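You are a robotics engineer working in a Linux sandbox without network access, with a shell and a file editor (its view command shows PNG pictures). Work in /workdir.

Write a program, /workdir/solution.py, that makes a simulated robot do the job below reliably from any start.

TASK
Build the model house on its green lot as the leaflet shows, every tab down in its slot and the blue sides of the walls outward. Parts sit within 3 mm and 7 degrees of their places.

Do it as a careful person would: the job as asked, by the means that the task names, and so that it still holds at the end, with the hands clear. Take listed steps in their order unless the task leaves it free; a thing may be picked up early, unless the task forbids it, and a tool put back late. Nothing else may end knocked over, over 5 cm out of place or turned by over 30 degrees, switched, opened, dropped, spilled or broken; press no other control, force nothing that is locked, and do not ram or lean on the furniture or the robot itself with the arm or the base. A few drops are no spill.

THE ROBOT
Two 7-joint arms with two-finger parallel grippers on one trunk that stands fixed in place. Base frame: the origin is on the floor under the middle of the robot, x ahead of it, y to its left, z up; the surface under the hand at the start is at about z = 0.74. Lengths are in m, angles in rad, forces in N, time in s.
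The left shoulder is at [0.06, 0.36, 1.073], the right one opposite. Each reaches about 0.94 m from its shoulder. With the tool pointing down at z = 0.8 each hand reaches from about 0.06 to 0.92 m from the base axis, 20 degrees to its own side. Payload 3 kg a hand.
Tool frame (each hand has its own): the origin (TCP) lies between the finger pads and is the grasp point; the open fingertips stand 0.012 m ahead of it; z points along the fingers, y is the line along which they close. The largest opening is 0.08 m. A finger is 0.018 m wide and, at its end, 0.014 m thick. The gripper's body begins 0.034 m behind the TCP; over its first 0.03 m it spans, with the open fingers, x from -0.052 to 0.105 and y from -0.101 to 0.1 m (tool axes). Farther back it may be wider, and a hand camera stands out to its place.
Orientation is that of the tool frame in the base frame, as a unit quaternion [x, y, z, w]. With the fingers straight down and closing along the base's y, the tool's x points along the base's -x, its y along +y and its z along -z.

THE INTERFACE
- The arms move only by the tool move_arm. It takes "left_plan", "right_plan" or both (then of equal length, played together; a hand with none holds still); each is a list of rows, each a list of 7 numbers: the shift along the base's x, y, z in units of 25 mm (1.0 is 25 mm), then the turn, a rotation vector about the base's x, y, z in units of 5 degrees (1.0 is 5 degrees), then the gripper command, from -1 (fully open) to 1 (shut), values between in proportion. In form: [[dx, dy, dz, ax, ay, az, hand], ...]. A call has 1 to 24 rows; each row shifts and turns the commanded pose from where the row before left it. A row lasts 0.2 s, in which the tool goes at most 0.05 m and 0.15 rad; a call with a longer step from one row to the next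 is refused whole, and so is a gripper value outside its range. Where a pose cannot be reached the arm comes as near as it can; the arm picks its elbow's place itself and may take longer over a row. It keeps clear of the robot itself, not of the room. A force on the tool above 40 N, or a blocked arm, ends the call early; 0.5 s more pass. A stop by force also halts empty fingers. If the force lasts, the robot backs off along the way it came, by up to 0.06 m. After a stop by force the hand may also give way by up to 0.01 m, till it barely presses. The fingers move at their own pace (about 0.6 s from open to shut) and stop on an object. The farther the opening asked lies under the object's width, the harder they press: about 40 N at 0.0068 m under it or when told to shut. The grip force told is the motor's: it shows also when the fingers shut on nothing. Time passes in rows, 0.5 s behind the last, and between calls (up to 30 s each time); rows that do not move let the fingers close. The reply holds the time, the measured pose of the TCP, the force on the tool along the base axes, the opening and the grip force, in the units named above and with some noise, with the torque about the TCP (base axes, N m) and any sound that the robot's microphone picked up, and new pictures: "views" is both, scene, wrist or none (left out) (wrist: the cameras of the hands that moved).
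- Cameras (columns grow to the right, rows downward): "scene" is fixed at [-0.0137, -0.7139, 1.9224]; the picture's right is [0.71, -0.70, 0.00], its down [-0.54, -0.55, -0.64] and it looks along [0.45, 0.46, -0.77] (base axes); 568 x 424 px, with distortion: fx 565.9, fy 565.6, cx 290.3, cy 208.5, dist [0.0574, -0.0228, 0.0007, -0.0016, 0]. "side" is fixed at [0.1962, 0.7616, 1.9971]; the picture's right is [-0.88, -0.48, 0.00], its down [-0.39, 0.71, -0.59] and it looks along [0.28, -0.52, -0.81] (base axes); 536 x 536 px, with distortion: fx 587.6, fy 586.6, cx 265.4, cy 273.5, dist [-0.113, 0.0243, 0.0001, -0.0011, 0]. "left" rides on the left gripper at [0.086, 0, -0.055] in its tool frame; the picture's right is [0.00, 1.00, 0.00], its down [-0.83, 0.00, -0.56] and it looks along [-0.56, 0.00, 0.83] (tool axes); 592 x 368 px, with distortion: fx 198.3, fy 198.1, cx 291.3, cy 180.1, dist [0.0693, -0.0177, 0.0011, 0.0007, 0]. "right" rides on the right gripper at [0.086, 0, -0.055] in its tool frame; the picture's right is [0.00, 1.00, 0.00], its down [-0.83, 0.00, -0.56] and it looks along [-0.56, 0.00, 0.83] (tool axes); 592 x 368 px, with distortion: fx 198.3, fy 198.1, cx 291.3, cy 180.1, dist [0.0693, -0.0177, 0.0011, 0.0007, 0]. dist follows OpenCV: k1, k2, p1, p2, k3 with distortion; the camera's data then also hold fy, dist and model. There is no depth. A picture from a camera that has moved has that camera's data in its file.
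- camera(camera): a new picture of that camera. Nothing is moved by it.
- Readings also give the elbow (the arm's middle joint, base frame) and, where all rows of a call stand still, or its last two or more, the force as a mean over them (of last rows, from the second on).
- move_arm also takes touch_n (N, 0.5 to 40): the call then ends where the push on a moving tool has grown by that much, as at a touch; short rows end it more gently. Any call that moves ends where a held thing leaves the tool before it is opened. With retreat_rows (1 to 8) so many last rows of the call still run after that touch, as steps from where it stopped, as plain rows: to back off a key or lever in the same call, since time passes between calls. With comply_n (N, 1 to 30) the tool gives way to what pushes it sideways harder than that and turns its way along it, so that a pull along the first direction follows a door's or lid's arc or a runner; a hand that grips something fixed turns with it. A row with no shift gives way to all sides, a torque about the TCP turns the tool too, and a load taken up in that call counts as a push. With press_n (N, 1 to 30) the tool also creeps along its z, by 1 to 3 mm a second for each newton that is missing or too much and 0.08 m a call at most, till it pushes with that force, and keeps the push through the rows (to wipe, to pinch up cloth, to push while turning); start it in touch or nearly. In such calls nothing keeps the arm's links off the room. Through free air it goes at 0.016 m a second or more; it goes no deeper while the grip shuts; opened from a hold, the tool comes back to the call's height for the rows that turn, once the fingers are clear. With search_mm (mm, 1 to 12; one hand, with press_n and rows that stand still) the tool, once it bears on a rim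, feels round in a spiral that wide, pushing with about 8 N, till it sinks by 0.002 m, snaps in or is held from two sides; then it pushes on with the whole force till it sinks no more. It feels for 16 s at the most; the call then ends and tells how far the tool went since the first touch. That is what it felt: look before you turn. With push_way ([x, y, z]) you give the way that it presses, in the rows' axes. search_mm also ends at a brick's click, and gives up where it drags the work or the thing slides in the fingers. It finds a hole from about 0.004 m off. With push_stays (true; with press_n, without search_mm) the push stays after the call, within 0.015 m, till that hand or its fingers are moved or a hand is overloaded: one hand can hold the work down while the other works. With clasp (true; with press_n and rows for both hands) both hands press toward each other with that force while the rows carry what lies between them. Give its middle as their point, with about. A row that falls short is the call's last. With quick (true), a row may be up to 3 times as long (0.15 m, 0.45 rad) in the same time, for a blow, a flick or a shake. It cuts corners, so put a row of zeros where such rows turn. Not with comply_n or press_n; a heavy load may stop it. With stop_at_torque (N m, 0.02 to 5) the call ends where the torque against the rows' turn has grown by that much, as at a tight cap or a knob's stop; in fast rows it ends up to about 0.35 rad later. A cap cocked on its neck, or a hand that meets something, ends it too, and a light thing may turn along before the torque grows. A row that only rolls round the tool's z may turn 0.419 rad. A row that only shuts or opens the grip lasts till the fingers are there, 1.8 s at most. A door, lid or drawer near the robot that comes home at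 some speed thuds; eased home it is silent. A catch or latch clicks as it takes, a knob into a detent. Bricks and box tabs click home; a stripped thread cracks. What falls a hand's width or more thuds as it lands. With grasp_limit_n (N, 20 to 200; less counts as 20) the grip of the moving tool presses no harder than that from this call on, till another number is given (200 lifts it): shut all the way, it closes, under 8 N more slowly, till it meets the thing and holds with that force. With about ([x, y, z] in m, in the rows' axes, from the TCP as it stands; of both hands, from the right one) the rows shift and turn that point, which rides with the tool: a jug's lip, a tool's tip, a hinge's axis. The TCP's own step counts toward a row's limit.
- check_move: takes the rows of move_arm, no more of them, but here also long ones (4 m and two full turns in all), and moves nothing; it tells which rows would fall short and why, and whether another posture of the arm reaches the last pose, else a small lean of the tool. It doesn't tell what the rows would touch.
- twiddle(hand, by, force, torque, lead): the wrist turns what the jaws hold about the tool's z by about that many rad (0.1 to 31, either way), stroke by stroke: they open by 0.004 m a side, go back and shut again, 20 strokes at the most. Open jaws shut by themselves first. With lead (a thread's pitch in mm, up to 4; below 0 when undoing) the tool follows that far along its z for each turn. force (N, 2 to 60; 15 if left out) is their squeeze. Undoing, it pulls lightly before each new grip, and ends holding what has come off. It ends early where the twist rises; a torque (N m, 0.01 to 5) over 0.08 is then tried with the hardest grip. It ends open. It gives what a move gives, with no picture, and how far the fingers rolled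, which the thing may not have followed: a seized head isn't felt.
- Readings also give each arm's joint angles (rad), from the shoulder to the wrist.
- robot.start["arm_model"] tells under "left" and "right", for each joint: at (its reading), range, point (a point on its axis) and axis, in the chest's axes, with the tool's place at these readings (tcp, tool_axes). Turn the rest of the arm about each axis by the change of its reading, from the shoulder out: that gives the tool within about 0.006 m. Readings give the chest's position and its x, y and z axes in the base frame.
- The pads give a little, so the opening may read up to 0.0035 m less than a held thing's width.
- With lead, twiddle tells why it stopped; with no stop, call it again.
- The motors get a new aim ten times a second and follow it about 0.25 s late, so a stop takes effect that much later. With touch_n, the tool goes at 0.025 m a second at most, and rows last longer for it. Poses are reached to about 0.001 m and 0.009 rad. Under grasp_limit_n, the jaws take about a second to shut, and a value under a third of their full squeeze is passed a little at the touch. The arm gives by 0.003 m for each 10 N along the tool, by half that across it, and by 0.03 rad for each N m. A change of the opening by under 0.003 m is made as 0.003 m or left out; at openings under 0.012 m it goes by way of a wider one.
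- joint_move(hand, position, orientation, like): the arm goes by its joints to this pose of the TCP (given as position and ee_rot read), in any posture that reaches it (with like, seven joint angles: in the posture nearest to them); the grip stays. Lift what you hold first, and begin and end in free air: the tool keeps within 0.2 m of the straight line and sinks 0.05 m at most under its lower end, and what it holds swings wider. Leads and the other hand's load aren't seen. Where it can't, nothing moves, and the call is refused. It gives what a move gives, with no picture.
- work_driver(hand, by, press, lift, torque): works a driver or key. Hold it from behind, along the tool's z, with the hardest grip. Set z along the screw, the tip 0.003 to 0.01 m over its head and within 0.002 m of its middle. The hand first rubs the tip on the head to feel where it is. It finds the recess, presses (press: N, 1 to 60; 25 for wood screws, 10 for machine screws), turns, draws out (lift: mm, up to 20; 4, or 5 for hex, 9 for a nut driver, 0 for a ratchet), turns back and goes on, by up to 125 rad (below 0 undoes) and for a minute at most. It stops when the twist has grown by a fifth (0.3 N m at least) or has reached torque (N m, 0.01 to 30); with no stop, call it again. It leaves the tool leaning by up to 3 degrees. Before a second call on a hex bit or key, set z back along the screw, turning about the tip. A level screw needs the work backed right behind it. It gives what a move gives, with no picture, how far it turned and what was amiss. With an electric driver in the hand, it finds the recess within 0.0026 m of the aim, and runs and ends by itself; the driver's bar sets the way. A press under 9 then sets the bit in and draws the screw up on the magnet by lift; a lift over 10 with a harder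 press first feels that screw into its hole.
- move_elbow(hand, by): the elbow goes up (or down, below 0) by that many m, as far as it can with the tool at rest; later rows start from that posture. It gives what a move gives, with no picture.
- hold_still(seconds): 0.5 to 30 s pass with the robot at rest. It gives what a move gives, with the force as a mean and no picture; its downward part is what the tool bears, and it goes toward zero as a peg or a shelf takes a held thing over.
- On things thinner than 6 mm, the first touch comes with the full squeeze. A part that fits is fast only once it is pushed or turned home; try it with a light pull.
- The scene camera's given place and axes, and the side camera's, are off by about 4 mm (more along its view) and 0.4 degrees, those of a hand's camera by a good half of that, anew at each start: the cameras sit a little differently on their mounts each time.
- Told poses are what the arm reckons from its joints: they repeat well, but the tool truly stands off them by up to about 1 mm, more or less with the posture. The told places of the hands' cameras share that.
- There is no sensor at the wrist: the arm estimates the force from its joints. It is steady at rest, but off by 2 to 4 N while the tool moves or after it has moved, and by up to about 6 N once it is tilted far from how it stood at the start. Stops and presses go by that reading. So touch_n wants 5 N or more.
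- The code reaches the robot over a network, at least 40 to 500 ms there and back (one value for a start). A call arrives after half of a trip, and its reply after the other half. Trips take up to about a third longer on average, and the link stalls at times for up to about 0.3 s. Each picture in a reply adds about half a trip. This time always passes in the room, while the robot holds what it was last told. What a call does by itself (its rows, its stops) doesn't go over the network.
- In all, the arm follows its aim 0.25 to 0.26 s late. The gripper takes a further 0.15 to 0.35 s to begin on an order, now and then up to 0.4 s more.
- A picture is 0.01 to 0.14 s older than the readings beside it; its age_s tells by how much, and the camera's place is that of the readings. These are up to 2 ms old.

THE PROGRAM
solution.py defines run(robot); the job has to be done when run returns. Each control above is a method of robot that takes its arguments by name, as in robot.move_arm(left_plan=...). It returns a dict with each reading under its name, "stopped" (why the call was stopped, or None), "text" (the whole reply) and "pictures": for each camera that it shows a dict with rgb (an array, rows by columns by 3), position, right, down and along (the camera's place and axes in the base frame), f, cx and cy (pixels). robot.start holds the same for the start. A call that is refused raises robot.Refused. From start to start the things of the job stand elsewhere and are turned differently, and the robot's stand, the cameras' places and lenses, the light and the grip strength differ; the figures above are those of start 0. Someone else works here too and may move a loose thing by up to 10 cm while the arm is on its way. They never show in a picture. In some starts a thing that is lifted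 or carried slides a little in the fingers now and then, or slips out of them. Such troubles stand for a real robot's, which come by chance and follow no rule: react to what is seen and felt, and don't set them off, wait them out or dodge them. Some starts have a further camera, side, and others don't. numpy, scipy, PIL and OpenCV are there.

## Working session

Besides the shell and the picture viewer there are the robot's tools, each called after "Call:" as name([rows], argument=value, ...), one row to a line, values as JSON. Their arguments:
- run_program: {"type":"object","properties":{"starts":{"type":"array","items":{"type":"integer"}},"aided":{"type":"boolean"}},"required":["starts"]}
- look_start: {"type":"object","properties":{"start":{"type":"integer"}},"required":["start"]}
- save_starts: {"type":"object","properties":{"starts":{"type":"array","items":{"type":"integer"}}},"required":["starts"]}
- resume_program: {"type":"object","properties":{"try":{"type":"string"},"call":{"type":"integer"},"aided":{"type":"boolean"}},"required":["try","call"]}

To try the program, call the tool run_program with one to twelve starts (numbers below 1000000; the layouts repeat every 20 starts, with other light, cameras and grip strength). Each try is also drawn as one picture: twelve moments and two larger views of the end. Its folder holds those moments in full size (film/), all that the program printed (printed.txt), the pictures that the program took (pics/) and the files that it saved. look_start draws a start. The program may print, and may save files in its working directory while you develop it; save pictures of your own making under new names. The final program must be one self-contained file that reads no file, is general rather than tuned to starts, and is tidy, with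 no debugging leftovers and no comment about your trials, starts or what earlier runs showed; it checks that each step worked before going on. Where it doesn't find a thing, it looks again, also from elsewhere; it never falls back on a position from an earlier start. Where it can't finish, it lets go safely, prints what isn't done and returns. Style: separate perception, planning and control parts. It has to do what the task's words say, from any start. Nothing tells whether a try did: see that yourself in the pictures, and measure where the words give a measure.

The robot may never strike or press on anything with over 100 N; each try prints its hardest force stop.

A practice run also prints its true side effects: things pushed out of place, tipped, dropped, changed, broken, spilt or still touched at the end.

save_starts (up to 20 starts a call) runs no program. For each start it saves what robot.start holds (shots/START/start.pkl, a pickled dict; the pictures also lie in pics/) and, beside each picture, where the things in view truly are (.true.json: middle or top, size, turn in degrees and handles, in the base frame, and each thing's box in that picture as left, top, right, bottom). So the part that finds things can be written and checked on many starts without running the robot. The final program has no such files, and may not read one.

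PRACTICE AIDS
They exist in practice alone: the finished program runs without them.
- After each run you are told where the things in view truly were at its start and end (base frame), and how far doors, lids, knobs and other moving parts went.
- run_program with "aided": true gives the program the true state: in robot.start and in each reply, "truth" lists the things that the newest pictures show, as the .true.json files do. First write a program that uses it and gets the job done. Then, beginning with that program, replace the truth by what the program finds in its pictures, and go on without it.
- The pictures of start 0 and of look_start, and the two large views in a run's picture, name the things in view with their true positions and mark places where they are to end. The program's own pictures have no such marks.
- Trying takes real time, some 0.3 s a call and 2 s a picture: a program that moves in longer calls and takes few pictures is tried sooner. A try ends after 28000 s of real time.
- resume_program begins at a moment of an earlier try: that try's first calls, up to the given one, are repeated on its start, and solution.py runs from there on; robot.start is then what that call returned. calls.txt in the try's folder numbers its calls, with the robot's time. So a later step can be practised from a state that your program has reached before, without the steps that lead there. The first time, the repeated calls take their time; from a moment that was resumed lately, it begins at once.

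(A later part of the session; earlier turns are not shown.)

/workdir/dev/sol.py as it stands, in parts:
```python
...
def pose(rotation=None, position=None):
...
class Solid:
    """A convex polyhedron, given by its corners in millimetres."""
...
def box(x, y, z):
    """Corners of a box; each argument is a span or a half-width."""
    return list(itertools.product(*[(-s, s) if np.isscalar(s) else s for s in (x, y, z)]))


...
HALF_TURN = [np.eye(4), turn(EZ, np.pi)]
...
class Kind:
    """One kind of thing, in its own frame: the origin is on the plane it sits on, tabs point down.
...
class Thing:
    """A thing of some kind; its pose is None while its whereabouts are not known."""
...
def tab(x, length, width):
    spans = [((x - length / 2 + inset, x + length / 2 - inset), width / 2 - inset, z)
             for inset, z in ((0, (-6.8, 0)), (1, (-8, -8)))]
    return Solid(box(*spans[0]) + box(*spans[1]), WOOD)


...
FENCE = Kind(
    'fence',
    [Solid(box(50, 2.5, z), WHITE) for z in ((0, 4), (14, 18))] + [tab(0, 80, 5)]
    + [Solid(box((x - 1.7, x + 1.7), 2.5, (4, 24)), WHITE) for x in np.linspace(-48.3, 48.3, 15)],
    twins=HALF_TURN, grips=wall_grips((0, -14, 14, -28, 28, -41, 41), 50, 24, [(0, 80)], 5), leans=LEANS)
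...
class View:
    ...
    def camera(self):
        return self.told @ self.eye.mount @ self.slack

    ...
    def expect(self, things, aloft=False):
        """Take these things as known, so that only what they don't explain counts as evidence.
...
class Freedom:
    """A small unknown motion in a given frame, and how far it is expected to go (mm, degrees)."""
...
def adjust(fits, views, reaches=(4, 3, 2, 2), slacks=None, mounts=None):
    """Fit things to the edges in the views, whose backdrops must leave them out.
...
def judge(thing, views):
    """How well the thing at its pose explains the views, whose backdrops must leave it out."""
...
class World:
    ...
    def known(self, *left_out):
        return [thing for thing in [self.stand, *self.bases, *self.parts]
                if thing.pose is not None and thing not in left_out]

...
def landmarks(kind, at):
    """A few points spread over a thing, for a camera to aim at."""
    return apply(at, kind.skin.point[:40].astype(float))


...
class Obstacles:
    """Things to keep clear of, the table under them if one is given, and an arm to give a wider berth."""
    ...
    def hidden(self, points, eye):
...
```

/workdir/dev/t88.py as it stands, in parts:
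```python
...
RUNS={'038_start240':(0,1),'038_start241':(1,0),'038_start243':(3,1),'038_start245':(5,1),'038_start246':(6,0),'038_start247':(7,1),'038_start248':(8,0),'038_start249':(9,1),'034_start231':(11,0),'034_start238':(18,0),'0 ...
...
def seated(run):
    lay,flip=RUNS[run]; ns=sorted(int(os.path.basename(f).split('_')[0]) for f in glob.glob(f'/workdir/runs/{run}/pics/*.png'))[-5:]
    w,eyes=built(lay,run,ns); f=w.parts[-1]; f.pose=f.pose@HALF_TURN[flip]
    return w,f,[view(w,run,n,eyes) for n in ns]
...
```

```bash
cd /workdir; grep -n "def \|^class " src/c_perception.py; sed -n '/def fit_in_slot/,/^    def [a-z]/p' src/c_perception.py; cat dev/t86.py; cat dev/t88.py
```

```text
40:def colour_odds():
56:def typical_tone(mixture):
65:def colour_of(logs):
69:class Canvas:
73:    def __init__(self, lens, paint, nearness):
76:    def copy(self):
79:    def draw(self, things, camera):
91:    def cropped(self, points):
103:    def fill(self, points, plane, paint):
124:class Table:
127:    def __init__(self, bases):
131:    def support(self, point):
137:    def grid(self, low, high, cell):
141:    def inset(self, points):
145:    def find_edges(self, views):
153:    def brightness_steps(self, views, low, high, axis):
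164:class Eye:
167:    def __init__(self):
172:class View:
175:    def __init__(self, eye, picture, robot_parts, things, table):
196:    def camera(self):
199:    def blank(self):
203:    def blind_spots(self, maps, robot_parts):
210:    def bare_table(self):
222:    def balance(self, logs, things):
239:    def expect(self, things, aloft=False):
253:    def pixels(self, local):
257:    def index(self, pixels):
262:    def evidence(self, local, paints):
270:def colour_scores(kind, poses, views, samples):
290:def match_edges(view, thing, canvas, reach):
327:class Freedom:
330:    def __init__(self, frame, shifts, turns):
335:    def motion(self):
338:    def moved(self, T):
342:def leverage(frame, edges):
347:def adjust(fits, views, reaches=(4, 3, 2, 2), slacks=None, mounts=None):
390:def judge(thing, views):
405:class Relief:
409:    def __init__(self, things, table):
416:    def at(self, points):
420:    def rest(self, kind, poses):
429:def lowest(kind, poses):
433:def unexplained_spots(kind, views, table, count, near=None):
459:def scatter(poses, middle, shifts, turns, rng):
467:def distinct(kind, poses, scores, count, apart):
482:def climb(kind, poses, views, table, level, rng):
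502:def slid_poses(part, tool, views, *rounds):
517:def level_freedom(thing, reach=5):
521:def loose_freedom(thing):
525:def held_freedom(kind, tool):
529:def slot_freedom(at):
533:def view_freedom():
537:def nearest_rest(kind, rest, at):
543:def rested_pose(thing, table):
553:def polish(kind, guess, views, table, level=False):
569:def best_of(candidates):
573:def favoured(candidate, factor):
578:def turn_over(thing, fit, views, table, level=False):
587:def is_convincing(thing, fit, table, rivalled):
593:def is_buried(thing, known):
599:def search(kind, views, known, table, near=None, level=False, hint=None):
636:def find_stand(views, table):
646:class World:
649:    def __init__(self):
655:    def known(self, *left_out):
659:    def riders(self, base, within=4 * MM):
667:    def is_slotted(self, part):
671:    def move(self, thing, to):
676:    def forget(self, thing):
681:    def find(self, thing, views, near=None, margin=0):
700:    def settle(self, part):
706:    def fit_loaded(self, base, at, views, known):
719:    def fill_rack(self):
725:    def absent(self, views, *left_out):
745:    def review(self, views, *left_out):
752:    def calibrate(self, views):
764:    def confirm(self, part, view):
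774:    def best_fit(self, kind, guesses, freedom, views, doubt):
779:        def fitted(guess):
789:    def fit_in_hand(self, part, tool, views):
794:        def fitted(*guesses):
797:        def contested(*guesses):
820:    def check_ends(self, part, views):
833:    def fit_in_slot(self, part, seat, views):
843:    def fit_with_lot(self, part, freedom, views):
    def fit_in_slot(self, part, seat, views):
        """Fit a part that should stand in its slot, where it can only sit high or rock. Returns the fit."""
        for view in views:
            view.expect(self.known(part))
        guesses = [seat @ shift(0, 0, rise * MM) @ turn(EY, rock * DEG)
                   for rise, rock in ((0, 0), (3, 0), (6, 0), (3, 3), (3, -3))]
        part.pose = self.best_fit(part.kind, guesses, slot_freedom, views, 0.15)[0]
        self.check_ends(part, views)
        return self.fit_with_lot(part, slot_freedom(part.pose), views)[0]

    def fit_with_lot(self, part, freedom, views):
from t80 import *
import json,glob
from PIL import Image
def view(w,run,n,eyes):
    fn=glob.glob(f'/workdir/runs/{run}/pics/{n:03d}_*.png')[0]; pic=json.load(open(fn[:-3]+'json')); pic['rgb']=np.array(Image.open(fn).convert('RGB'))
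    cam=pose(np.array([pic['right'],pic['down'],pic['along']]).T,pic['position'])
    return View(eyes['left' in fn],pic,fingers(cam@inverse(CAMERA_ON_TOOL),.079),w.known(),w.table)
def built(lay,run,cal):
    w=world_of(lay); eyes=[Eye(),Eye()]
    for p,s in zip(w.parts,LEAFLET_STEPS): p.pose=w.lot.pose@s[1]
    V=[view(w,run,n,eyes) for n in cal]; w.calibrate(V); w.calibrate(V)
    for p,s in zip(w.parts,LEAFLET_STEPS): p.pose=w.lot.pose@s[1]
    return w,eyes
def six(T,S): d=difference(inverse(S)@T,np.eye(4)); return np.r_[d[:3]*1e3,d[3:]/DEG].round(1)
def sf(f): return 'c%.2f e%.2f n%.0f m%.0f s%.0f %s'%(f.colour,f.edges,f.covered,f.matched,f.score,f.good)
if __name__=='__main__':
    run='038_start244'; w,eyes=built(4,run,(548,550,555,557,560,568,570,572,574,577)); f=w.parts[-1]; seat=f.pose
    for ns in ((548,550),(555,557,560),(568,570),(572,574,577),(555,560,568,548)):
        V=[view(w,run,n,eyes) for n in ns]; print(ns)
        for v in V: v.expect(w.known(f))
        for rise,rock,x in ((0,0,0),(3,0,0),(6,0,0),(3,3,0),(3,-3,0),(5,4,-2),(5,-4,2)):
            at,fit=w.best_fit(FENCE,[seat@shift(x*MM,0,rise*MM)@turn(EY,rock*DEG)],slot_freedom,V,.15); print('  ',rise,rock,six(at,seat),sf(fit))
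        fit=w.fit_in_slot(f,seat,V); print('  ->',six(f.pose,w.lot.pose@LEAFLET_STEPS[-1][1]),sf(fit)); f.pose=seat
from t86 import *
import os
RUNS={'038_start240':(0,1),'038_start241':(1,0),'038_start243':(3,1),'038_start245':(5,1),'038_start246':(6,0),'038_start247':(7,1),'038_start248':(8,0),'038_start249':(9,1),'034_start231':(11,0),'034_start238':(18,0),'034_start234':(14,0),'038_start242':(2,1),'034_start237':(17,1),'034_start233':(13,1)}
def flat(v,T,y,s=5):
    X,Z=np.meshgrid(np.arange(-58,58,1/s),np.arange(32,-6,-1/s)); P=apply(inverse(v.camera)@T,np.dstack([X,X*0+y,Z]).reshape(-1,3)*MM)
    px=v.pixels(P).reshape(*X.shape,2).astype(np.float32); return cv2.remap(v.rgb,px,None,cv2.INTER_CUBIC)[...,::-1].copy()
def seated(run):
    lay,flip=RUNS[run]; ns=sorted(int(os.path.basename(f).split('_')[0]) for f in glob.glob(f'/workdir/runs/{run}/pics/*.png'))[-5:]
    w,eyes=built(lay,run,ns); f=w.parts[-1]; f.pose=f.pose@HALF_TURN[flip]
    return w,f,[view(w,run,n,eyes) for n in ns]
if __name__=='__main__':
    C=[]
    for run in RUNS:
        w,f,V=seated(run)
        for v in V:
            e=apply(inverse(f.pose),v.camera[:3,3]); hid=Obstacles(w.known(f,w.lot)).hidden(landmarks(FENCE,f.pose),v.camera[:3,3]).mean()
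            if hid<.3: C.append((abs(e[1])/(e@e),run,e,v,f.pose))
    C.sort(key=lambda c:-c[0]); ims=[]
    for side in (-1,1):
        col=[]
        for c in [c for c in C if c[2][1]*side>0][:4]:
            im=flat(c[3],c[4],2.5*side); cv2.putText(im,'%s %s'%(c[1][-3:],np.round(c[2]*1e3)),(5,14),0,0.5,(0,255,255),1); col.append(im)
        ims.append(np.vstack(col+[col[0]*0]*(4-len(col))))
    cv2.imwrite('/workdir/v/a.png',np.hstack(ims))
```

```bash
cd /workdir; ls runs | tail -30; ls start0/pics; cat dev/crop.py; cat dev/ends.py
```

```text
031_start226
031_start227
031_start228
031_start229
032_start224
033_start224
033_start228
034_start230
034_start231
034_start232
034_start233
034_start234
034_start235
034_start236
034_start237
034_start238
034_start239
035_start232
036_start232
037_start235
038_start240
038_start241
038_start242
038_start243
038_start244
038_start245
038_start246
038_start247
038_start248
038_start249
000_left.json
000_left.png
000_right.json
000_right.png
000_scene.json
000_scene.png
000_side.json
000_side.png
"""crop.py RUN x,y,z half cols n...: pictures cropped round a point"""
import cv2,numpy as np,sys,glob,json
run=sys.argv[1]; P=np.array(eval(sys.argv[2])); half=float(sys.argv[3]); cols=int(sys.argv[4]); ims=[]
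for n in sys.argv[5:]:
    f=sorted(glob.glob(f'/workdir/runs/{run}*/pics/{n}_*.png'))[0]; j=json.load(open(f[:-3]+'json')); im=cv2.imread(f)
    q=np.array([j['right'],j['down'],j['along']])@(P-j['position']); x=q[:2]/q[2]; r2=x@x; d=j.get('dist',[0,0]); x=x*(1+d[0]*r2+d[1]*r2*r2)
    c=x*j['f']+(j['cx'],j['cy']); s=160/(half*j['f']/q[2])
    im=cv2.warpAffine(im,np.array([[-s,0,160+s*c[0]],[0,-s,110+s*c[1]]]),(320,220),flags=cv2.INTER_CUBIC); cv2.putText(im,n,(5,20),0,0.6,(0,255,255),2); ims.append(im)
while len(ims)%cols: ims.append(ims[0]*0)
cv2.imwrite('/workdir/v/a.png',np.vstack([np.hstack(ims[i:i+cols]) for i in range(0,len(ims),cols)]))
"""ends.py FILE: measures pasted 'truly, at the end' lines against the places on the lot"""
import re,sys,numpy as np
import sol
Z=dict(hall=.783,cross=.783,window=.785,door=.785,gable=.798,fence=.769,chimney=.809,porch=.780,cypress=.801,cherry=.787,sign=.781,roof=.836)
for line in open(sys.argv[1]):
    tag,rest=line.split(':',1)
    it=[(n.strip(),np.array(eval(p)),float(a)) for n,p,a in re.findall(r'([a-z ]+) middle (\[[^\]]*\]), turned (\S+) deg',rest)]
    lot=next(i for i in it if 'lot' in i[0]); L=sol.flat_pose(*lot[1][:2],0,np.radians(lot[2]))
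    rows=[];miss=[]
    for kind,at,_ in sol.LEAFLET_STEPS:
        key=kind.name.split()[0]; want=sol.apply(L@at,kind.body.middle); yaw=np.degrees(np.arctan2((L@at)[1,0],(L@at)[0,0]))
        c=[i for i in it if key in i[0] and np.linalg.norm(i[1][:2]-want[:2])<.02]
        if not c: miss.append(key); continue
        n,p,a=c[0]; per=360/len(kind.twins)
        rows.append((np.linalg.norm(p[:2]-want[:2])*1e3,abs(p[2]-Z[key])*1e3,0 if kind.is_round else abs((a-yaw+per/2)%per-per/2),key))
    w=[max(rows,key=lambda r:r[k]) for k in range(3)]
    print(tag,'parts',len(rows),'aside %.1f (%s)'%(w[0][0],w[0][3]),'height %.0f'%w[1][1],'turn %.0f'%w[2][2],'unlisted',miss)
```

```bash
cd /workdir; sed -n 265,403p src/c_perception.py; sed -n 515,535p src/c_perception.py; sed -n 565,600p src/c_perception.py; sed -n 676,860p src/c_perception.py
```

```text
        in_sight = (local[..., 2] > 0.02) & (self.backdrop.nearness.take(index) * (local[..., 2] - 2 * MM) < 1)
        gain = COLOUR_ODDS.take(paints * COLOUR_ODDS.shape[1] + self.code.take(index)) - self.odds.take(index)
        return np.clip(gain, -3, self.ceiling.take(index)) * in_sight, in_sight


def colour_scores(kind, poses, views, samples):
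    """For each pose: the evidence summed over the pixels the thing would cover, and their number."""
    skin = kind.skin
    points, normals, paints = skin.point[:samples], skin.normal[:samples], skin.paint[:samples]
    scores, covered = np.zeros((2, len(poses)))
    for view in views:
        relative = (inverse(view.camera) @ poses).astype(np.float32)
        axes, origins = relative[:, :3, :3], relative[:, None, :3, 3]
        local = points @ axes.transpose(0, 2, 1) + origins
        eyes = -(origins @ axes)[:, 0]
        facing = eyes @ normals.T - (points * normals).sum(1)
        seen = skin.seen[((eyes - kind.body.middle) @ SIGHT_LINES.T).argmax(1), :samples]
        gain, in_sight = view.evidence(local, paints)
        area = np.maximum(facing, 0) * (seen & in_sight) / np.maximum(local[..., 2], 0.02) ** 3
        area *= view.focal ** 2 * skin.area / len(points)
        scores += (gain * area).sum(1)
        covered += area.sum(1)
    return scores, covered


def match_edges(view, thing, canvas, reach):
    """Look across each edge of the thing that is in sight for the edge in the picture, up to `reach` px off."""
    edge, relative = thing.kind.outline, inverse(view.camera) @ thing.pose
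    to_eye = inverse(relative)[:3, 3] - edge.point
    contour = (to_eye * edge.beyond).sum(1) <= 0
    local = apply(relative, edge.point)
    live = np.flatnonzero(((to_eye * edge.normal).sum(1) > 0) & (contour | ~edge.rounded) & (local[:, 2] > 0.02))
    local = local[live]
    pixels = view.pixels(local)
    stroke = view.pixels(local + edge.tangent[live] @ relative[:3, :3].T * edge.length[live, None]) - pixels
    outward = unit(stroke[:, ::-1] * (-1, 1))
    inner, outer = view.index(pixels - 1.0 * outward), view.index(pixels + 2.0 * outward)
    nearness = np.maximum(canvas.nearness.take(inner), canvas.nearness.take(outer))
    clear = (nearness * (local[:, 2] - 6 * MM) < 1) & (canvas.paint.take(inner) == edge.paint[live])
    live, local, pixels, outward, outer = live[clear], local[clear], pixels[clear], outward[clear], outer[clear]
    if not len(live):
        return None
    offsets = np.arange(-reach - 1, reach + 1.01, 0.5)
    places = (pixels[:, None] + offsets[:, None] * outward[:, None]).astype(np.float32)
    profile = cv2.remap(view.rgb, places, None, cv2.INTER_LINEAR) * np.exp(-view.table_colour)
    slope = profile[:, 3:] + profile[:, 2:-1] - profile[:, 1:-2] - profile[:, :-3]
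    offsets = (offsets[3:] + offsets[:-3]) / 2
    contrast = PAINT_TONES[canvas.paint.take(outer)] - PAINT_TONES[edge.paint[live]]
    strength = np.maximum((slope * unit(contrast)[:, None]).sum(2), 0.6 * np.linalg.norm(slope, axis=2))
    before, peak, after = strength[:, :-2], strength[:, 1:-1], strength[:, 2:]
    merit = np.where((peak >= before) & (peak > after), np.sqrt(peak), 0) * np.exp(-0.7 * (offsets[1:-1] / reach) ** 2)
    best = np.arange(len(live)), merit.argmax(1)
    miss = offsets[1:-1][best[1]] + 0.25 * (before - after)[best] / np.minimum((before + after - 2 * peak)[best], -1e-6)
    push = np.c_[outward, -(outward * local[:, :2]).sum(1) / local[:, 2]] * (view.focal / local[:, 2:])
    return SimpleNamespace(
        point=apply(view.camera, local), push=push @ view.camera[:3, :3].T, miss=np.clip(miss, -reach, reach),
        sure=np.clip(peak[best] / (0.11 * np.sqrt(profile.mean((1, 2)) + 0.05)) - 0.3, 0, 1) * (merit[best] > 0),
        blur=np.hypot(0.7, 0.5 * MM * view.focal / local[:, 2]),
        weight=np.linalg.norm(stroke[clear], axis=1) * np.where(contour[live], 1, 0.5)
        * np.where(contrast.any(1), 1, 0.4))


class Freedom:
    """A small unknown motion in a given frame, and how far it is expected to go (mm, degrees)."""

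    def __init__(self, frame, shifts, turns):
        self.frame, self.step = frame, np.zeros(6)
        self.spread = np.r_[np.broadcast_to(shifts, 3) * MM, np.broadcast_to(turns, 3) * DEG]

    @property
    def motion(self):
        return shift(self.step[:3]) @ turn(self.step[3:])

    def moved(self, T):
        return self.frame @ self.motion @ inverse(self.frame) @ T


def leverage(frame, edges):
    """How each matched edge moves in the picture with a small motion in this frame."""
    return np.c_[edges.push @ frame[:3, :3], np.cross(edges.point - frame[:3, 3], edges.push) @ frame[:3, :3]]


def adjust(fits, views, reaches=(4, 3, 2, 2), slacks=None, mounts=None):
    """Fit things to the edges in the views, whose backdrops must leave them out.

    fits, slacks and mounts give a Freedom for each thing, view and eye that may move.
    """
    slacks, mounts = slacks or {}, mounts or {}
    freedoms = [*fits.values(), *slacks.values(), *mounts.values()]
    columns = {id(freedom): slice(6 * k, 6 * k + 6) for k, freedom in enumerate(freedoms)}
    stiffness = np.concatenate([freedom.spread for freedom in freedoms]) ** -2.0
    starts = {thing: thing.pose for thing in fits}
    starts.update({view: view.slack for view in slacks})
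    starts.update({eye: eye.mount for eye in mounts})
    for reach in reaches:
        rows, misses, weights = [np.zeros((0, len(stiffness)))], [[]], [[]]
        for view in views:
            canvas = view.backdrop.copy().draw(fits, view.camera)
            for thing, freedom in fits.items():
                edges = match_edges(view, thing, canvas, reach)
                if edges is None:
                    continue
                row = np.zeros((len(edges.miss), len(stiffness)))
                row[:, columns[id(freedom)]] = leverage(freedom.frame @ freedom.motion, edges)
                for wobble in (slacks.get(view), mounts.get(view.eye)):
                    if wobble:
                        row[:, columns[id(wobble)]] = -leverage(view.camera, edges)
                rows.append(row)
                misses.append(edges.miss)
                weights.append(0.05 * edges.sure * edges.weight / edges.blur ** 4)
        rows, misses, weights = np.vstack(rows), np.concatenate(misses), np.concatenate(weights)
        steps, change = np.concatenate([freedom.step for freedom in freedoms]), np.zeros(len(stiffness))
        for tolerance in (0.6 * reach, 0.4 * reach, 0.25 * reach):
            weighted = rows.T * (weights / (1 + ((misses - rows @ change) / tolerance) ** 2))
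            change = np.linalg.solve(weighted @ rows + np.diag(stiffness), weighted @ misses - stiffness * steps)
        for freedom in freedoms:
            freedom.step = freedom.step + change[columns[id(freedom)]]
        for thing, freedom in fits.items():
            thing.pose = freedom.moved(starts[thing])
        for view, freedom in slacks.items():
            view.slack = starts[view] @ freedom.motion
        for eye, freedom in mounts.items():
            eye.mount = starts[eye] @ freedom.motion


def judge(thing, views):
    """How well the thing at its pose explains the views, whose backdrops must leave it out."""
    (score,), (covered,) = colour_scores(thing.kind, thing.pose[None], views, None)
    length = found = 0
    for view in views:
        edges = match_edges(view, thing, view.backdrop.copy().draw([thing], view.camera), 2)
        if edges is not None:
            length += (edges.weight / edges.blur).sum()
            found += (edges.weight / edges.blur) @ (edges.sure * np.exp(-0.5 * (edges.miss / edges.blur) ** 2))
    colour, edges = score / max(covered, 1), found / max(length, 1)
    return SimpleNamespace(score=max(score + 0.5 * covered, 0) * edges ** 2, covered=covered, colour=colour,
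                           edges=edges, matched=found, plausible=edges > 0.35 and colour > 1.2,
                           good=edges > 0.57 and colour > (0.1 if edges > 0.72 else 0.5) and covered > 100)



def level_freedom(thing, reach=5):
    return Freedom(shift(thing.middle), (reach, reach, 0.15), (0.04, 0.04, reach))


def loose_freedom(thing):
    return Freedom(shift(thing.middle), 4, 8)


def held_freedom(kind, tool):
    return Freedom(tool, (2, 0.5, 2), (2, 3, 2) if kind.is_round else (0.5, 3, 0.5))


def slot_freedom(at):
    return Freedom(at, (0.7, 0.7, 2), (1, 1.5, 1))


def view_freedom():
    return Freedom(np.eye(4), 1.2, 0.25)

            return rested, rested_fit
    return thing, fit


def best_of(candidates):
    return max(candidates, key=lambda pair: pair[1].score)


def favoured(candidate, factor):
    candidate[1].score *= factor
    return candidate


def turn_over(thing, fit, views, table, level=False):
    """Of a fitted thing and the same turned end for end, the one that fits best."""
    kind, is_lopsided = thing.kind, len(thing.kind.twins) == 1
    flips = [kind.half_turn(EZ)] if is_lopsided else []
    if not level:
        flips += [kind.half_turn(axis, with_tabs) for axis in (EX, EY)[:1 + is_lopsided] for with_tabs in (False, True)]
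    return best_of([(thing, fit), *(polish(kind, thing.pose @ flip, views, table, level) for flip in flips)])


def is_convincing(thing, fit, table, rivalled):
    """Whether a fit needs no further search: it is clear, and has beaten a rival or rests as things do."""
    return (fit.good and fit.edges > 0.65
            and (rivalled or angle_between(rested_pose(thing, table), thing.pose) < 2 * DEG))


def is_buried(thing, known):
    """Whether much of a thing would lie inside other things."""
    points = apply(thing.pose, thing.kind.skin.point[:200].astype(float))
    return any((other.kind.body.distance(apply(inverse(other.pose), points)) < -2 * MM).mean() > 0.4 for other in known)


def search(kind, views, known, table, near=None, level=False, hint=None):
    """The best pose of a thing of this kind in the views, on the whole table or `near` (point, radius).
    def forget(self, thing):
        """Give up the place of a part; a base keeps its own till it is found, for the sake of its riders."""
        if thing not in self.bases:
            thing.pose = None

    def find(self, thing, views, near=None, margin=0):
        """Search the views for the thing; adopt the best pose if it fits well, and `margin` times better than before.

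        Returns whether it does, and where the best pose lies (None if nothing looks like the thing).
        """
        known = self.known(thing, *self.riders(thing))
        found = search(thing.kind, views, known, self.table, near, thing in self.bases, thing.pose)
        if found is None:
            return False, None
        best, fit = self.fit_loaded(thing, found[0].pose, views, known) if thing in self.bases else found
        unmistakable = thing is self.lot and thing.pose is None and fit.plausible and fit.colour > 2
        sure = unmistakable or fit.good and (not margin or fit.score > margin * judge(thing, views).score)
        if sure:
            self.move(thing, best.pose)
        if sure and thing in self.parts:
            self.check_ends(thing, views)
            self.settle(thing)
        return sure, best.middle

    def settle(self, part):
        """A part that is seen just above the table, or a little way into it, lies on it."""
        rise = lowest(part.kind, part.pose) - self.table.height
        if rise < 2.5 * MM:
            part.pose = shift(0, 0, -rise) @ part.pose

    def fit_loaded(self, base, at, views, known):
        """Fit a base with the parts that stand in it: they hide much of it, and tell which end is which."""
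        if base.pose is not None:
            cargo = [(rider.kind, inverse(base.pose) @ rider.pose) for rider in self.riders(base)]
            at = min(at @ HALF_TURN, key=lambda T: angle_between(T, base.pose))
        else:
            cargo = list(zip(RACK_ORDER, RACK_SLOTS)) if base is self.rack else []
            at = max(at @ base.kind.twins, key=lambda T: sum(
                colour_scores(kind, (T @ slot)[None], views, None)[0][0] for kind, slot in cargo))
        for view in views:
            view.expect(known + [Thing(kind, at @ slot) for kind, slot in cargo])
        return polish(base.kind, at, views, self.table, True)

    def fill_rack(self):
        """Until each is looked at, the walls are taken to stand in the rack as the kit is packed."""
        waiting = list(self.parts)
        for kind, slot in zip(RACK_ORDER, RACK_SLOTS):
            waiting.pop([part.kind for part in waiting].index(kind)).pose = self.rack.pose @ slot

    def absent(self, views, *left_out):
        """The known things whose colours are missing where the views should show them."""
        for view in views:
            view.expect(self.known())
        absent = []
        for thing in self.known(self.stand, *left_out):
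            skin, expected, met = thing.kind.skin, 0, 0
            for view in views:
                relative = inverse(view.camera) @ thing.pose
                local = apply(relative, skin.point)
                index = view.index(view.pixels(local))
                area = np.maximum(-dot(local, skin.normal @ relative[:3, :3].T), 0) / np.maximum(local[:, 2], 0.02) ** 3
                area *= view.inland.take(index) & (np.abs(view.backdrop.nearness.take(index) * local[:, 2] - 1) < 0.015)
                area *= (local[:, 2] > 0.04) * view.focal ** 2 * skin.area / len(local)
                expected += area.sum()
                met += area @ (COLOUR_ODDS[skin.paint, view.code.take(index)] > 0)
            if expected > 80 and met < 0.55 * expected:
                absent.append(thing)
        return absent

    def review(self, views, *left_out):
        """Find again whatever loose thing is no longer where it was."""
        left_out = [*left_out, *self.riders(self.lot)]
        for thing in self.absent(views, *left_out):
            if thing in self.bases or thing in self.absent(views, *left_out):
                self.find(thing, views, (thing.middle, 0.15), margin=2)

    def calibrate(self, views):
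        """Fit the lot and the cameras' true places on their mounts together."""
        for view in views:
            view.expect(self.known(self.lot))
        adjust({self.lot: Freedom(self.lot.pose, (5, 5, 2), (0.1, 0.1, 3))}, views, (5, 4, 3, 2, 2),
               {view: Freedom(np.eye(4), 0.3, 0.08) for view in views},
               {view.eye: Freedom(np.eye(4), (2, 2, 4), 0.35) for view in views})
        rise = self.lot.pose[2, 3] - LOT_HEIGHT - self.table.height
        self.table.height += rise
        for thing in self.known(self.lot):
            thing.pose = shift(0, 0, rise) @ thing.pose

    def confirm(self, part, view):
        """Whether a close view shows everything as it is believed to be; it trims the part's pose."""
        view.expect(self.known(part))
        trimmed = Thing(part.kind, part.pose)
        adjust({trimmed: Freedom(shift(part.middle), (1.2, 1.2, 0.5), (0.7, 0.7, 1.5))}, [view], (5, 4, 3, 2))
        if not judge(trimmed, [view]).good:
            return False
        part.pose = trimmed.pose
        return True

    def best_fit(self, kind, guesses, freedom, views, doubt):
        """Fit each guess within its freedom; one that ends far from the first must do better by the share `doubt`.

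        The first view sets the frame, the others may be a little off it. Returns the pose and its fit.
        """
        def fitted(guess):
            trial = Thing(kind, guess)
            adjust({trial: freedom(guess)}, views, (5, 4, 3, 2), {view: view_freedom() for view in views[1:]})
            fit = judge(trial, views)
            for view in views:
                view.slack = np.eye(4)
            return favoured((trial.pose, fit), 1 - doubt * min(misfit(trial, guesses[0]).worst / (6 * MM), 1))

        return best_of(map(fitted, guesses))

    def fit_in_hand(self, part, tool, views):
        """Fit a held part, which can only have slid, swung or, if round, rolled between the pads. Returns the fit.

        A pose far from the believed one must match more edges, not only a larger share of fewer.
        """
        def fitted(*guesses):
            return self.best_fit(part.kind, guesses, lambda _: held_freedom(part.kind, tool), views, 0.3)

        def contested(*guesses):
            at, fit = fitted(part.pose, *guesses)
            if misfit(part, at).worst < 6 * MM:
                return at, fit
            far, near = fitted(at), fitted(part.pose)
            return far if far[1].matched > near[1].matched + 20 else near

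        for view in views:
            view.expect(self.known(part), aloft=True)
        downhill = unit(tool[2, 1] * tool[:3, 1] - EZ)
        rolled = [shift(tool[:3, 3]) @ turn((part.pose @ spin)[:3, 0], angle * DEG) @ shift(-tool[:3, 3]) @ part.pose
                  for angle in (8, 20) for spin in ANY_TURN[::4] if part.kind.is_round]
        at, fit = contested(*(shift(sag * MM * downhill) @ part.pose for sag in (3, 6, 9)), *rolled,
                            *slid_poses(part, tool, views, [(2, 2, 2), (5, 5, 6), (8, 8, 25)]))
        if not fit.good:
            swung = contested(*slid_poses(part, tool, views, [(7, 7, 80)], [(4, 4, 6)], [(2, 2, 3)]))
            at, fit = swung if swung[1].good else (at, fit)
        as_believed = fit.plausible and misfit(part, at).worst < 4 * MM
        if fit.good or as_believed:
            part.pose = at
        fit.credible = fit.good or as_believed and fit.edges > 0.48
        return fit

    def check_ends(self, part, views):
        """Turn a part's pose end for end if the views show a tab where its top should be."""
        if not part.kind.tabs:
            return
        upended = Thing(part.kind, part.pose @ part.kind.half_turn(EY))
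        for view in views:
            view.expect(self.known())
        (score,), (covered,) = colour_scores(part.kind.tabs, upended.pose[None], views, None)
        for view in views:
            view.expect(self.known(part))
        if score > 0.7 * covered + 20 and judge(upended, views).good:
            part.pose = upended.pose

    def fit_in_slot(self, part, seat, views):
        """Fit a part that should stand in its slot, where it can only sit high or rock. Returns the fit."""
        for view in views:
            view.expect(self.known(part))
        guesses = [seat @ shift(0, 0, rise * MM) @ turn(EY, rock * DEG)
                   for rise, rock in ((0, 0), (3, 0), (6, 0), (3, 3), (3, -3))]
        part.pose = self.best_fit(part.kind, guesses, slot_freedom, views, 0.15)[0]
        self.check_ends(part, views)
        return self.fit_with_lot(part, slot_freedom(part.pose), views)[0]

    def fit_with_lot(self, part, freedom, views):
        """Fit a part and the lot together, in the frame of the first view. Returns how well each fits."""
        lot = Thing(LOT, self.lot.pose)
        for view in views:
            view.expect(self.known(self.lot, part))
            view.slack = np.eye(4)
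        adjust({part: freedom, lot: Freedom(lot.pose, (2, 2, 0.8), (0.15, 0.15, 1))}, views, (5, 4, 3, 2, 2),
               {view: view_freedom() for view in views[1:]})
        for view in views:
            view.expect(self.known(self.lot))
        lot_fit = judge(lot, views)
        if lot_fit.good or lot_fit.plausible:
            riders = [rider for rider in self.riders(self.lot) if rider is not part]
            for thing in [*riders, self.lot]:
                thing.pose = lot.pose @ inverse(self.lot.pose) @ thing.pose
        for view in views:
            view.expect(self.known(part))
        return judge(part, views), lot_fit
```

View /workdir/start0/pics/000_scene.png

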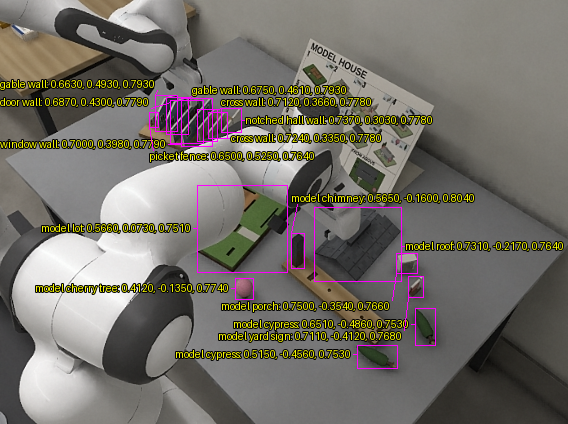

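```bash
cd /workdir; sed -n 599,636p src/c_perception.py; sed -n 550,567p src/c_perception.py; sed -n '/^def seat_on_lot/,/^def [a-z]/p;/^def plan_press/,/^def [a-z]/p;/^def plan_view/,/^def [a-z]/p;/^class Approach/,/^def [a-z]/p' src/d_planning.py
```

```text
def search(kind, views, known, table, near=None, level=False, hint=None):
    """The best pose of a thing of this kind in the views, on the whole table or `near` (point, radius).

    Returns the thing and its fit, or None. A `level` thing stands upright on the table; a `hint`
    is the pose in which it was last seen.
    """
    rng, found = np.random.default_rng(len(views)), []
    for view in views:
        view.expect(known)
    berths = np.array([host.pose @ at @ flip for host in known for name, at in host.kind.berths
                       if name == kind.name for flip in HALF_TURN])
    if hint is not None:
        found.append(polish(kind, hint, views, table, level))
        kept = [at for at in berths if distance_between(at, hint) < 4 * MM
                and angle_between(nearest_twin(kind, at, hint), hint) < 8 * DEG]
        found.append(favoured(polish(kind, kept[0], views, table, True), 1.3) if kept
                     else turn_over(*found[0], views, table, level))
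    if len(berths):
        found += [favoured(polish(kind, guess, views, table, True), 1.1)
                  for guess in distinct(kind, berths, colour_scores(kind, berths, views, None)[0], 2, 5 * MM)]
    radius, middle, relief = kind.body.radius, kind.body.middle, Relief([] if level else known, table)
    turns = np.array([spin @ rest for rest in kind.rests[:1 if level else None] for spin in ANY_TURN])
    for tried, spot in enumerate(unexplained_spots(kind, views, table, 4 if near else 9, near)):
        if found and is_convincing(*best_of(found), table, tried):
            break
        poses = np.repeat(turns, 900 // len(turns), 0)
        if not level:
            poses = np.vstack([poses, scatter(poses[::2], middle, 0, 0.6, rng)])
        poses[:, :3, 3] = np.r_[spot, 0] - poses[:, :3, :3] @ middle
        poses = relief.rest(kind, scatter(poses, middle, 0.2 * radius * (1 - EZ), 0.1 * EZ, rng))
        best = best_of(polish(kind, guess, views, table, level)
                       for guess in climb(kind, poses, views, table, level, rng))
        best = turn_over(*best, views, table, level)
        found += [] if is_buried(best[0], known) else [best]
    return best_of(found) if found else None


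def find_stand(views, table):
    return rested


def polish(kind, guess, views, table, level=False):
    """Fit a guess to the edges; returns the thing so posed and how well it fits."""
    thing = Thing(kind, guess)
    adjust({thing: level_freedom(thing) if level else loose_freedom(thing)}, views)
    fit = judge(thing, views)
    rested = Thing(kind, rested_pose(thing, table))
    if (not level and angle_between(rested.pose, thing.pose) < 14 * DEG
            and abs(rested.middle - thing.middle)[2] < 6 * MM):
        adjust({rested: level_freedom(rested)}, views, (3, 2, 2))
        rested_fit = judge(rested, views)
        rested_fit.score += 0.08 * abs(rested_fit.score)
        if rested_fit.score > fit.score:
            return rested, rested_fit
    return thing, fit

def seat_on_lot(world, part, step):
    """The destination of one step of the leaflet."""
    kind, at, side = step
    seat, stops, side = world.lot.pose @ at, [np.eye(4), *kind.leans], world.lot.pose[:3, :2] @ side * 14 * MM
    scene, heights = Obstacles(world.known(part)), np.arange(22, 130, 4) * MM
    height = next((height for height in heights
                   if scene.room([Thing(kind, shift(side + height * EZ) @ seat)], 9 * MM) >= 8 * MM), heights[-1])
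    points = landmarks(kind, shift(side + 0.024 * EZ) @ seat)
    return Destination([seat @ stop @ twin for stop in stops for twin in kind.twins],
                       np.repeat(1.5 * np.arange(len(stops)), len(kind.twins)), side, height,
                       np.array([scene.hidden(points, points.mean(0) + 0.11 * way).mean() for way in SIGHT_LINES]))


def wobble(kind, rest):
class Approach:
    """The last stretch of a part's way into its slot; it follows the lot wherever that is seen to be."""

    def __init__(self, world, part, seat, destination):
        self.world, self.part, self.on_lot = world, part, inverse(world.lot.pose) @ seat
        self.side, self.height = destination.side, destination.height
        self.hover = shift(self.side) @ seat @ shift(0, 0, self.height)
        self.leaning = self.on_lot[2, 2] < np.cos(2 * DEG)

    @property
    def seat(self):
        return nearest_twin(self.part.kind, self.world.lot.pose @ self.on_lot, self.part.pose)

    @property
    def offset(self):
        """Where the part is, in the axes of its seat."""
        return (inverse(self.seat) @ self.part.pose)[:3, 3]

    def at(self, rise, aside=0):
        return shift(aside * self.side) @ self.seat @ shift(0, 0, rise)


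def is_skimming(table, part, tool):
def plan_press(world, arms, part):
    """A tool pose in which the shut fingertips rest on top of a part, toward its higher end."""
    crest = apply(part.pose, part.kind.body.corners[part.kind.body.corners[:, 2] > part.kind.body.high[2] - 1 * MM])
    top = crest.mean(0) + min(np.ptp(crest[:, 2]) / (6 * MM), 0.5) * (crest[crest[:, 2].argmax()] - crest.mean(0))
    tools = np.array([shift(top) @ spin @ turn(EY, np.pi + lean) @ shift(18 * MM * np.sin(lean), 0, -12 * MM)
                      for lean in np.array([0, -15, 15, -28, 28]) * DEG for spin in ANY_TURN])
    costs = np.array([arm.strain(tools) + arm.strain(shift(0.02 * EZ) @ tools) / 2 + 15 * (1 + tools[:, 2, 2])
                      for arm in arms])

    def plans():
        for a, k in in_order(costs):
            scene = Obstacles(world.known(part), world.table, arms[1 - a].parked)
            room = min(scene.room(arms[a].shape(shift(rise * EZ) @ tools[k], 0)) for rise in (-6 * MM, 0.02))
            if room >= 0:
                yield SimpleNamespace(arm=arms[a], tool=tools[k], cost=costs[a, k] + tightness(room))

    return cheapest(plans(), 10)


def separation(a, b):
def plan_view(arm, start, points, distance, scene, screens, avoid=(), elevation=50, room=0.025, along=None):
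    """A tool pose from which the camera sees these points, unlike the lines to avoid and much `along` an axis."""
    lines, tools, askew = [np.concatenate([array] * 3) for array in sight_poses()]
    ranges = np.repeat(distance * np.array([1, 1.18, 1.4]), len(lines) // 3)
    eyes = points.mean(0) - ranges[:, None] * lines
    tools[:, :3, 3] += eyes
    costs = (arm.strain(tools) + askew + 2 * (ranges / distance - 1)
             + (np.arcsin(-lines[:, 2]) / DEG - elevation) ** 2 / 900
             + np.linalg.norm(tools[:, :3, 3] - start[:3, 3], axis=1)
             + 0.1 * (3 - (tools * start)[:, :3, :3].sum((1, 2))))
    for line in avoid:
        costs += 3 * np.exp(-(np.arccos(np.clip(lines @ line, -1, 1)) / (35 * DEG)) ** 2)
    if along is not None:
        costs += 6 * np.maximum(0.7 - np.abs(lines @ along), 0)

    def plans():
        for k, in in_order(costs, 600):
            if scene.room(arm.shape(tools[k], WIDEST), room, room) >= room:
                yield SimpleNamespace(arm=arm, tool=tools[k],
                                      cost=costs[k] + 5 * screens.hidden(points, eyes[k]).mean())

    return cheapest(plans(), 30)
```

```bash
cd /workdir/dev; cat > t89.py <<'E'
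from t88 import *
import pickle,time
def fence(w=3.5,py0=-2.5,py1=0.5,top=24,z1=4,z2=14,z3=18.2,ry0=0.5,ry1=2.5,end=48.3,low=0,L=50,z0=0):
    return Kind('fence',[Solid(box(L,(ry0,ry1),z),WHITE) for z in ((z0,z1),(z2,z3))]+[tab(0,80,5)]
      +[Solid(box((x-w/2,x+w/2),(py0,py1),(low,top)),WHITE) for x in np.linspace(-end,end,15)])
def load():
    D=[]
    for run in RUNS:
        w,f,V=seated(run)
        for v in V: v.expect(w.known(f))
        V=[v for v in V if Obstacles(w.known(f,w.lot)).hidden(landmarks(FENCE,f.pose),v.camera[:3,3]).mean()<.5]
        D.append((run,w,f,V))
    return D
def ev(kind,D,flip=0,each=False):
    out=[]
    for run,w,f,V in D:
        for v in V:
            t=Thing(kind,f.pose@HALF_TURN[flip]); adjust({t:Freedom(t.pose,.5,.2)},[v],(2,2)); fit=judge(t,[v]); out.append((fit.edges,fit.colour,fit.matched,fit.score))
    return np.array(out) if each else np.mean(out,0).round(3)
if __name__=='__main__':
    t=time.time(); D=load(); print(time.time()-t,sum(len(d[3]) for d in D))
    print('old',ev(FENCE,D),time.time()-t); print('new',ev(fence(),D),'flipped',ev(fence(),D,1),time.time()-t,flush=True)
    for k,vals in dict(w=(3,4,4.5),py1=(-.5,0,1),py0=(-2,-1.5),top=(22,23,25),z1=(3,5,6),z0=(1,2),z2=(13,15),z3=(17,19),ry1=(2,3),end=(47,47.6,49),low=(1,2,4)).items():
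        for x in vals:
            a={k:x}
            if k=='py1': a['ry0']=x
            print(k,x,ev(fence(**a),D),flush=True)
E
OMP_NUM_THREADS=1 timeout 500 python t89.py
```

```text
13.974928140640259 68
old [   0.629    1.557  257.597 1376.49 ] 14.75526237487793
new [   0.717    1.684  337.547 1821.953] flipped [  0.537   1.544 244.687 875.512] 16.581192016601562
w 3 [   0.705    1.686  343.306 1643.057]
w 4 [   0.712    1.63   332.886 1740.44 ]
w 4.5 [   0.701    1.612  319.381 1687.84 ]
py1 -0.5 [   0.691    1.671  323.701 1562.136]
py1 0 [   0.715    1.664  336.414 1709.72 ]
py1 1 [   0.692    1.619  330.019 1628.231]
py0 -2 [   0.692    1.721  332.669 1590.77 ]
py0 -1.5 [   0.643    1.703  317.622 1293.977]
top 22 [   0.679    1.723  319.644 1467.266]
top 23 [   0.702    1.714  328.322 1743.573]
top 25 [   0.69     1.612  324.003 1597.214]
z1 3 [   0.716    1.657  344.651 1733.994]
z1 5 [   0.71     1.682  331.159 1734.194]
z1 6 [   0.706    1.671  321.811 1700.451]
z0 1 [   0.718    1.645  364.339 1746.637]
z0 2 [   0.716    1.604  369.428 1666.287]
z2 13 [   0.713    1.678  330.409 1743.737]
z2 15 [   0.714    1.657  344.024 1704.573]
z3 17 [   0.711    1.668  333.833 1727.771]
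z3 19 [   0.714    1.638  329.301 1749.136]
ry1 2 [   0.679    1.658  325.661 1520.126]
ry1 3 [   0.708    1.602  348.133 1736.764]
end 47 [   0.676    1.694  317.374 1560.115]
end 47.6 [   0.705    1.696  331.352 1759.966]
end 49 [   0.689    1.664  329.554 1644.589]
low 1 [   0.711    1.656  346.856 1789.459]
low 2 [   0.711    1.661  344.098 1695.7  ]
low 4 [   0.704    1.63   351.435 1658.244]
```

```bash
cd /workdir; ls runs/038_start244; tail -48 runs/038_start244/calls.txt | cut -c1-230; cat dev/t80.py; sed -n '/    def feel/,/^    def [a-z]/p' src/e_control.py; cat dev/t8.py | head -60
```

```text
calls.txt
film
film.png
pics
printed.txt
solution.py
480 1013.6 s camera
481 1017.1 s move_arm
482 1017.2 s camera
483 1017.3 s camera
484 1019.7 s move_arm
485 1019.8 s camera
486 1020.0 s camera
487 1024.3 s move_arm
488 1027.3 s move_arm
489 1027.4 s camera
490 1027.5 s camera
491 1029.2 s move_arm
492 1031.2 s move_arm
493 1031.2 s camera
494 1031.4 s camera
495 1035.5 s move_arm
496 1036.9 s move_arm
497 1037.0 s camera
498 1041.1 s move_arm
499 1041.2 s camera
500 1046.9 s move_arm
501 1048.3 s move_elbow
502 1049.9 s move_arm
503 1053.9 s move_arm
504 1054.0 s camera
505 1058.7 s move_arm
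506 1058.8 s camera
507 1062.5 s move_arm
508 1062.6 s camera
509 1071.2 s move_arm
510 1073.2 s move_arm
511 1077.7 s move_arm
512 1078.9 s move_arm
513 1080.0 s move_arm
514 1081.3 s move_arm
515 1083.7 s move_arm
516 1083.8 s camera
517 1088.6 s move_arm
518 1088.7 s camera
519 1094.4 s move_arm
520 1094.5 s camera
521 1098.3 s move_arm
522 1098.3 s camera
523 1100.9 s move_arm
524 1102.3 s move_elbow
525 1102.4 s camera
526 1116.5 s move_arm
527 1118.2 s move_elbow
"""rebuild the end of 235 and ask the planner"""
import os,sys,pickle,types,time
os.environ['OMP_NUM_THREADS']=os.environ['OPENBLAS_NUM_THREADS']='1'
exec(open('/workdir/dev/sol.py').read())
np.set_printoptions(precision=3,suppress=True,linewidth=200)
def world_of(lay):
    P,T=pickle.load(open(f'/workdir/dev/world{lay}.pkl','rb')); w=World(); vars(w.table).update(T)
    for t,p in zip([w.stand,*w.bases,*w.parts],P): t.pose=p
    return w
st=pickle.load(open('/workdir/shots/0/start.pkl','rb')); arms=[Arm(h,st) for h in ('left','right')]
if __name__=='__main__':
    w=world_of(15); print(w.lot.middle,w.rack.middle)
    for p,s in zip(w.parts,LEAFLET_STEPS): p.pose=w.lot.pose@s[1]
    f=w.parts[-1]; print([r[:3,:3] for r in FENCE.rests])
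    for r in FENCE.rests:
        T=turn(EZ,-9*DEG)@r
        if abs(T[2,1])>.9 and abs(T[1,0])<.3 and T[1,2]<0: break
    else: print('none')
    T[:3,3]+=(0.626,0.103,0.742)-apply(T,FENCE.body.middle); f.pose=Relief(w.known(f),w.table).rest(FENCE,T[None])[0]; print(f.pose)
    pickle.dump(f.pose,open('/tmp/fence235.pkl','wb'))
    dest=seat_on_lot(w,f,LEAFLET_STEPS[-1])
    for sq in (0,LEEWAY,2*LEEWAY):
        t=Transfer(w,arms,f,dest,[],sq); t0=time.time(); print(sq,np.isfinite(t.picking_costs(f.pose)).sum(1),t.ease(f.pose),t.pick(),time.time()-t0)
    t=Transfer(w,arms,f,None,[])
    for g in (.2,-np.inf):
        t0=time.time(); p=t.shove(g); print(g,p and (p.stroke,p.tool),time.time()-t0)
    def feel(self, *stages, touch=TOUCH):
        """Go to each (pose, pace) in turn, stopping at a touch. Returns whether something was touched."""
        return bool(self.rig.play({self: paced(self.origin, [([goal], pace) for goal, pace in stages])}, touch_n=touch))

    def ease(self):
import re
from data import *
st=pickle.load(open('/workdir/shots/0/start.pkl','rb'))
def desc(T): return 'tilt%2.0f'%(np.arccos(-T[2,2])/DEG)
for s in map(int,sys.argv[1:]):
    w=load_world(s); arms=[Arm(h,st) for h in('left','right')]; out=[]
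    for part,step in zip(w.parts,LEAFLET_STEPS):
        t0=time.time(); d=seat_on_lot(w,step); msg=part.kind.name[:6]
        b=burdens(w,part)
        for o in b:
            tr=Transfer(w,arms,o,free_ground(w,o),[]); pk=tr.pick(); msg+=' burden:%s:%s'%(o.kind.name,bool(pk))
            if pk: o.pose=tr.place(pk.arm,pk.grasp,pk.width).seat
        tr=Transfer(w,arms,part,d,[]); pk=tr.pick()
        if not pk and (sg:=staging_ground(tr)):
            t2=Transfer(w,arms,part,sg,[]); pk=t2.pick()
            if pk:
                pl=t2.place(pk.arm,pk.grasp,pk.width); msg+=' RELAY %s %s'%(pk.arm.name[0],desc(part.pose@pk.grasp))
                if not pl:
                    h=t2.handover(pk.arm,pk.grasp,pk.width); pl=t2.place(arms[pk.arm is arms[0]],h.grasp,h.width); msg+=' H'
                part.pose=pl.seat; msg+=' %s'%part.middle.round(2)
                tr=Transfer(w,arms,part,d,[]); pk=tr.pick()
        if not pk: out.append(msg+' NOPICK %.0fs'%(time.time()-t0)); part.pose=d.seats[0]; continue
        arm,grasp,width=pk.arm,pk.grasp,pk.width; other=arms[arm is arms[0]]
        msg+=' %s %s g%s o%.0f c%.1f'%(arm.name[0],desc(part.pose@grasp),(grasp[:3,3]*1e3).round().astype(int),pk.opening*1e3,pk.cost)
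        if not plan_route(arm,arm.parking,backed(part.pose@grasp,BACK_OFF),WIDEST,pk.opening,None,Obstacles(w.known(),w.table,other.parked)): msg+=' NOROUTE0'
        pl=tr.place(arm,grasp,width); at=shift(0,0,.014)@part.pose@grasp
        if not pl:
            h=tr.handover(arm,grasp,width)
            if not h: out.append(msg+' NOHAND'); part.pose=d.seats[0]; continue
            if not plan_route(arm,at,h.giver_tool,width,width,Thing(part.kind,inverse(grasp)),Obstacles(w.known(part),w.table,other.parked)): msg+=' NOROUTE1'
            part.pose=h.giver_tool@inverse(grasp); at=part.pose@h.grasp
            if not plan_route(other,other.parking,backed(at,BACK_OFF),WIDEST,h.opening,None,Obstacles(w.known()+arm.shape(h.giver_tool,width),w.table)): msg+=' NOROUTE2'
            msg+=' HAND %s/%s z%.2f'%(desc(h.giver_tool),desc(at),at[2,3])
            if not plan_route(arm,backed(h.giver_tool,BACK_OFF),arm.parking,h.release,h.release,None,Obstacles(w.known()+other.shape(at,width),w.table)): msg+=' NOROUTE3'
            arm,other,grasp,width=other,arm,h.grasp,h.width; pl=tr.place(arm,grasp,width)
        hh=Approach(w,part,pl.seat,d.side).height; hov=shift(d.side)@pl.seat@shift(0,0,hh)
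        r=plan_route(arm,at,hov@grasp,width,width,Thing(part.kind,inverse(grasp)),Obstacles(w.known(part),w.table,other.parked))
        msg+=' -> %s k%d c%.1f h%.0f'%(desc(pl.seat@grasp),pl.index,pl.cost,hh*1e3)+(' z%.0f'%(1e3*(r.onward[0][0][2,3]-.74)) if r else ' NOROUTE4')
        part.pose=pl.seat if not part.kind.leans else d.seats[0]
        out.append(msg+' %.1fs'%(time.time()-t0))
    print(s,'\n  '.join(o for o in out if re.search('[A-Z]|burden|[3-9]\.\ds|c[1-9].*->|-> .*c[3-9]',o)))
```

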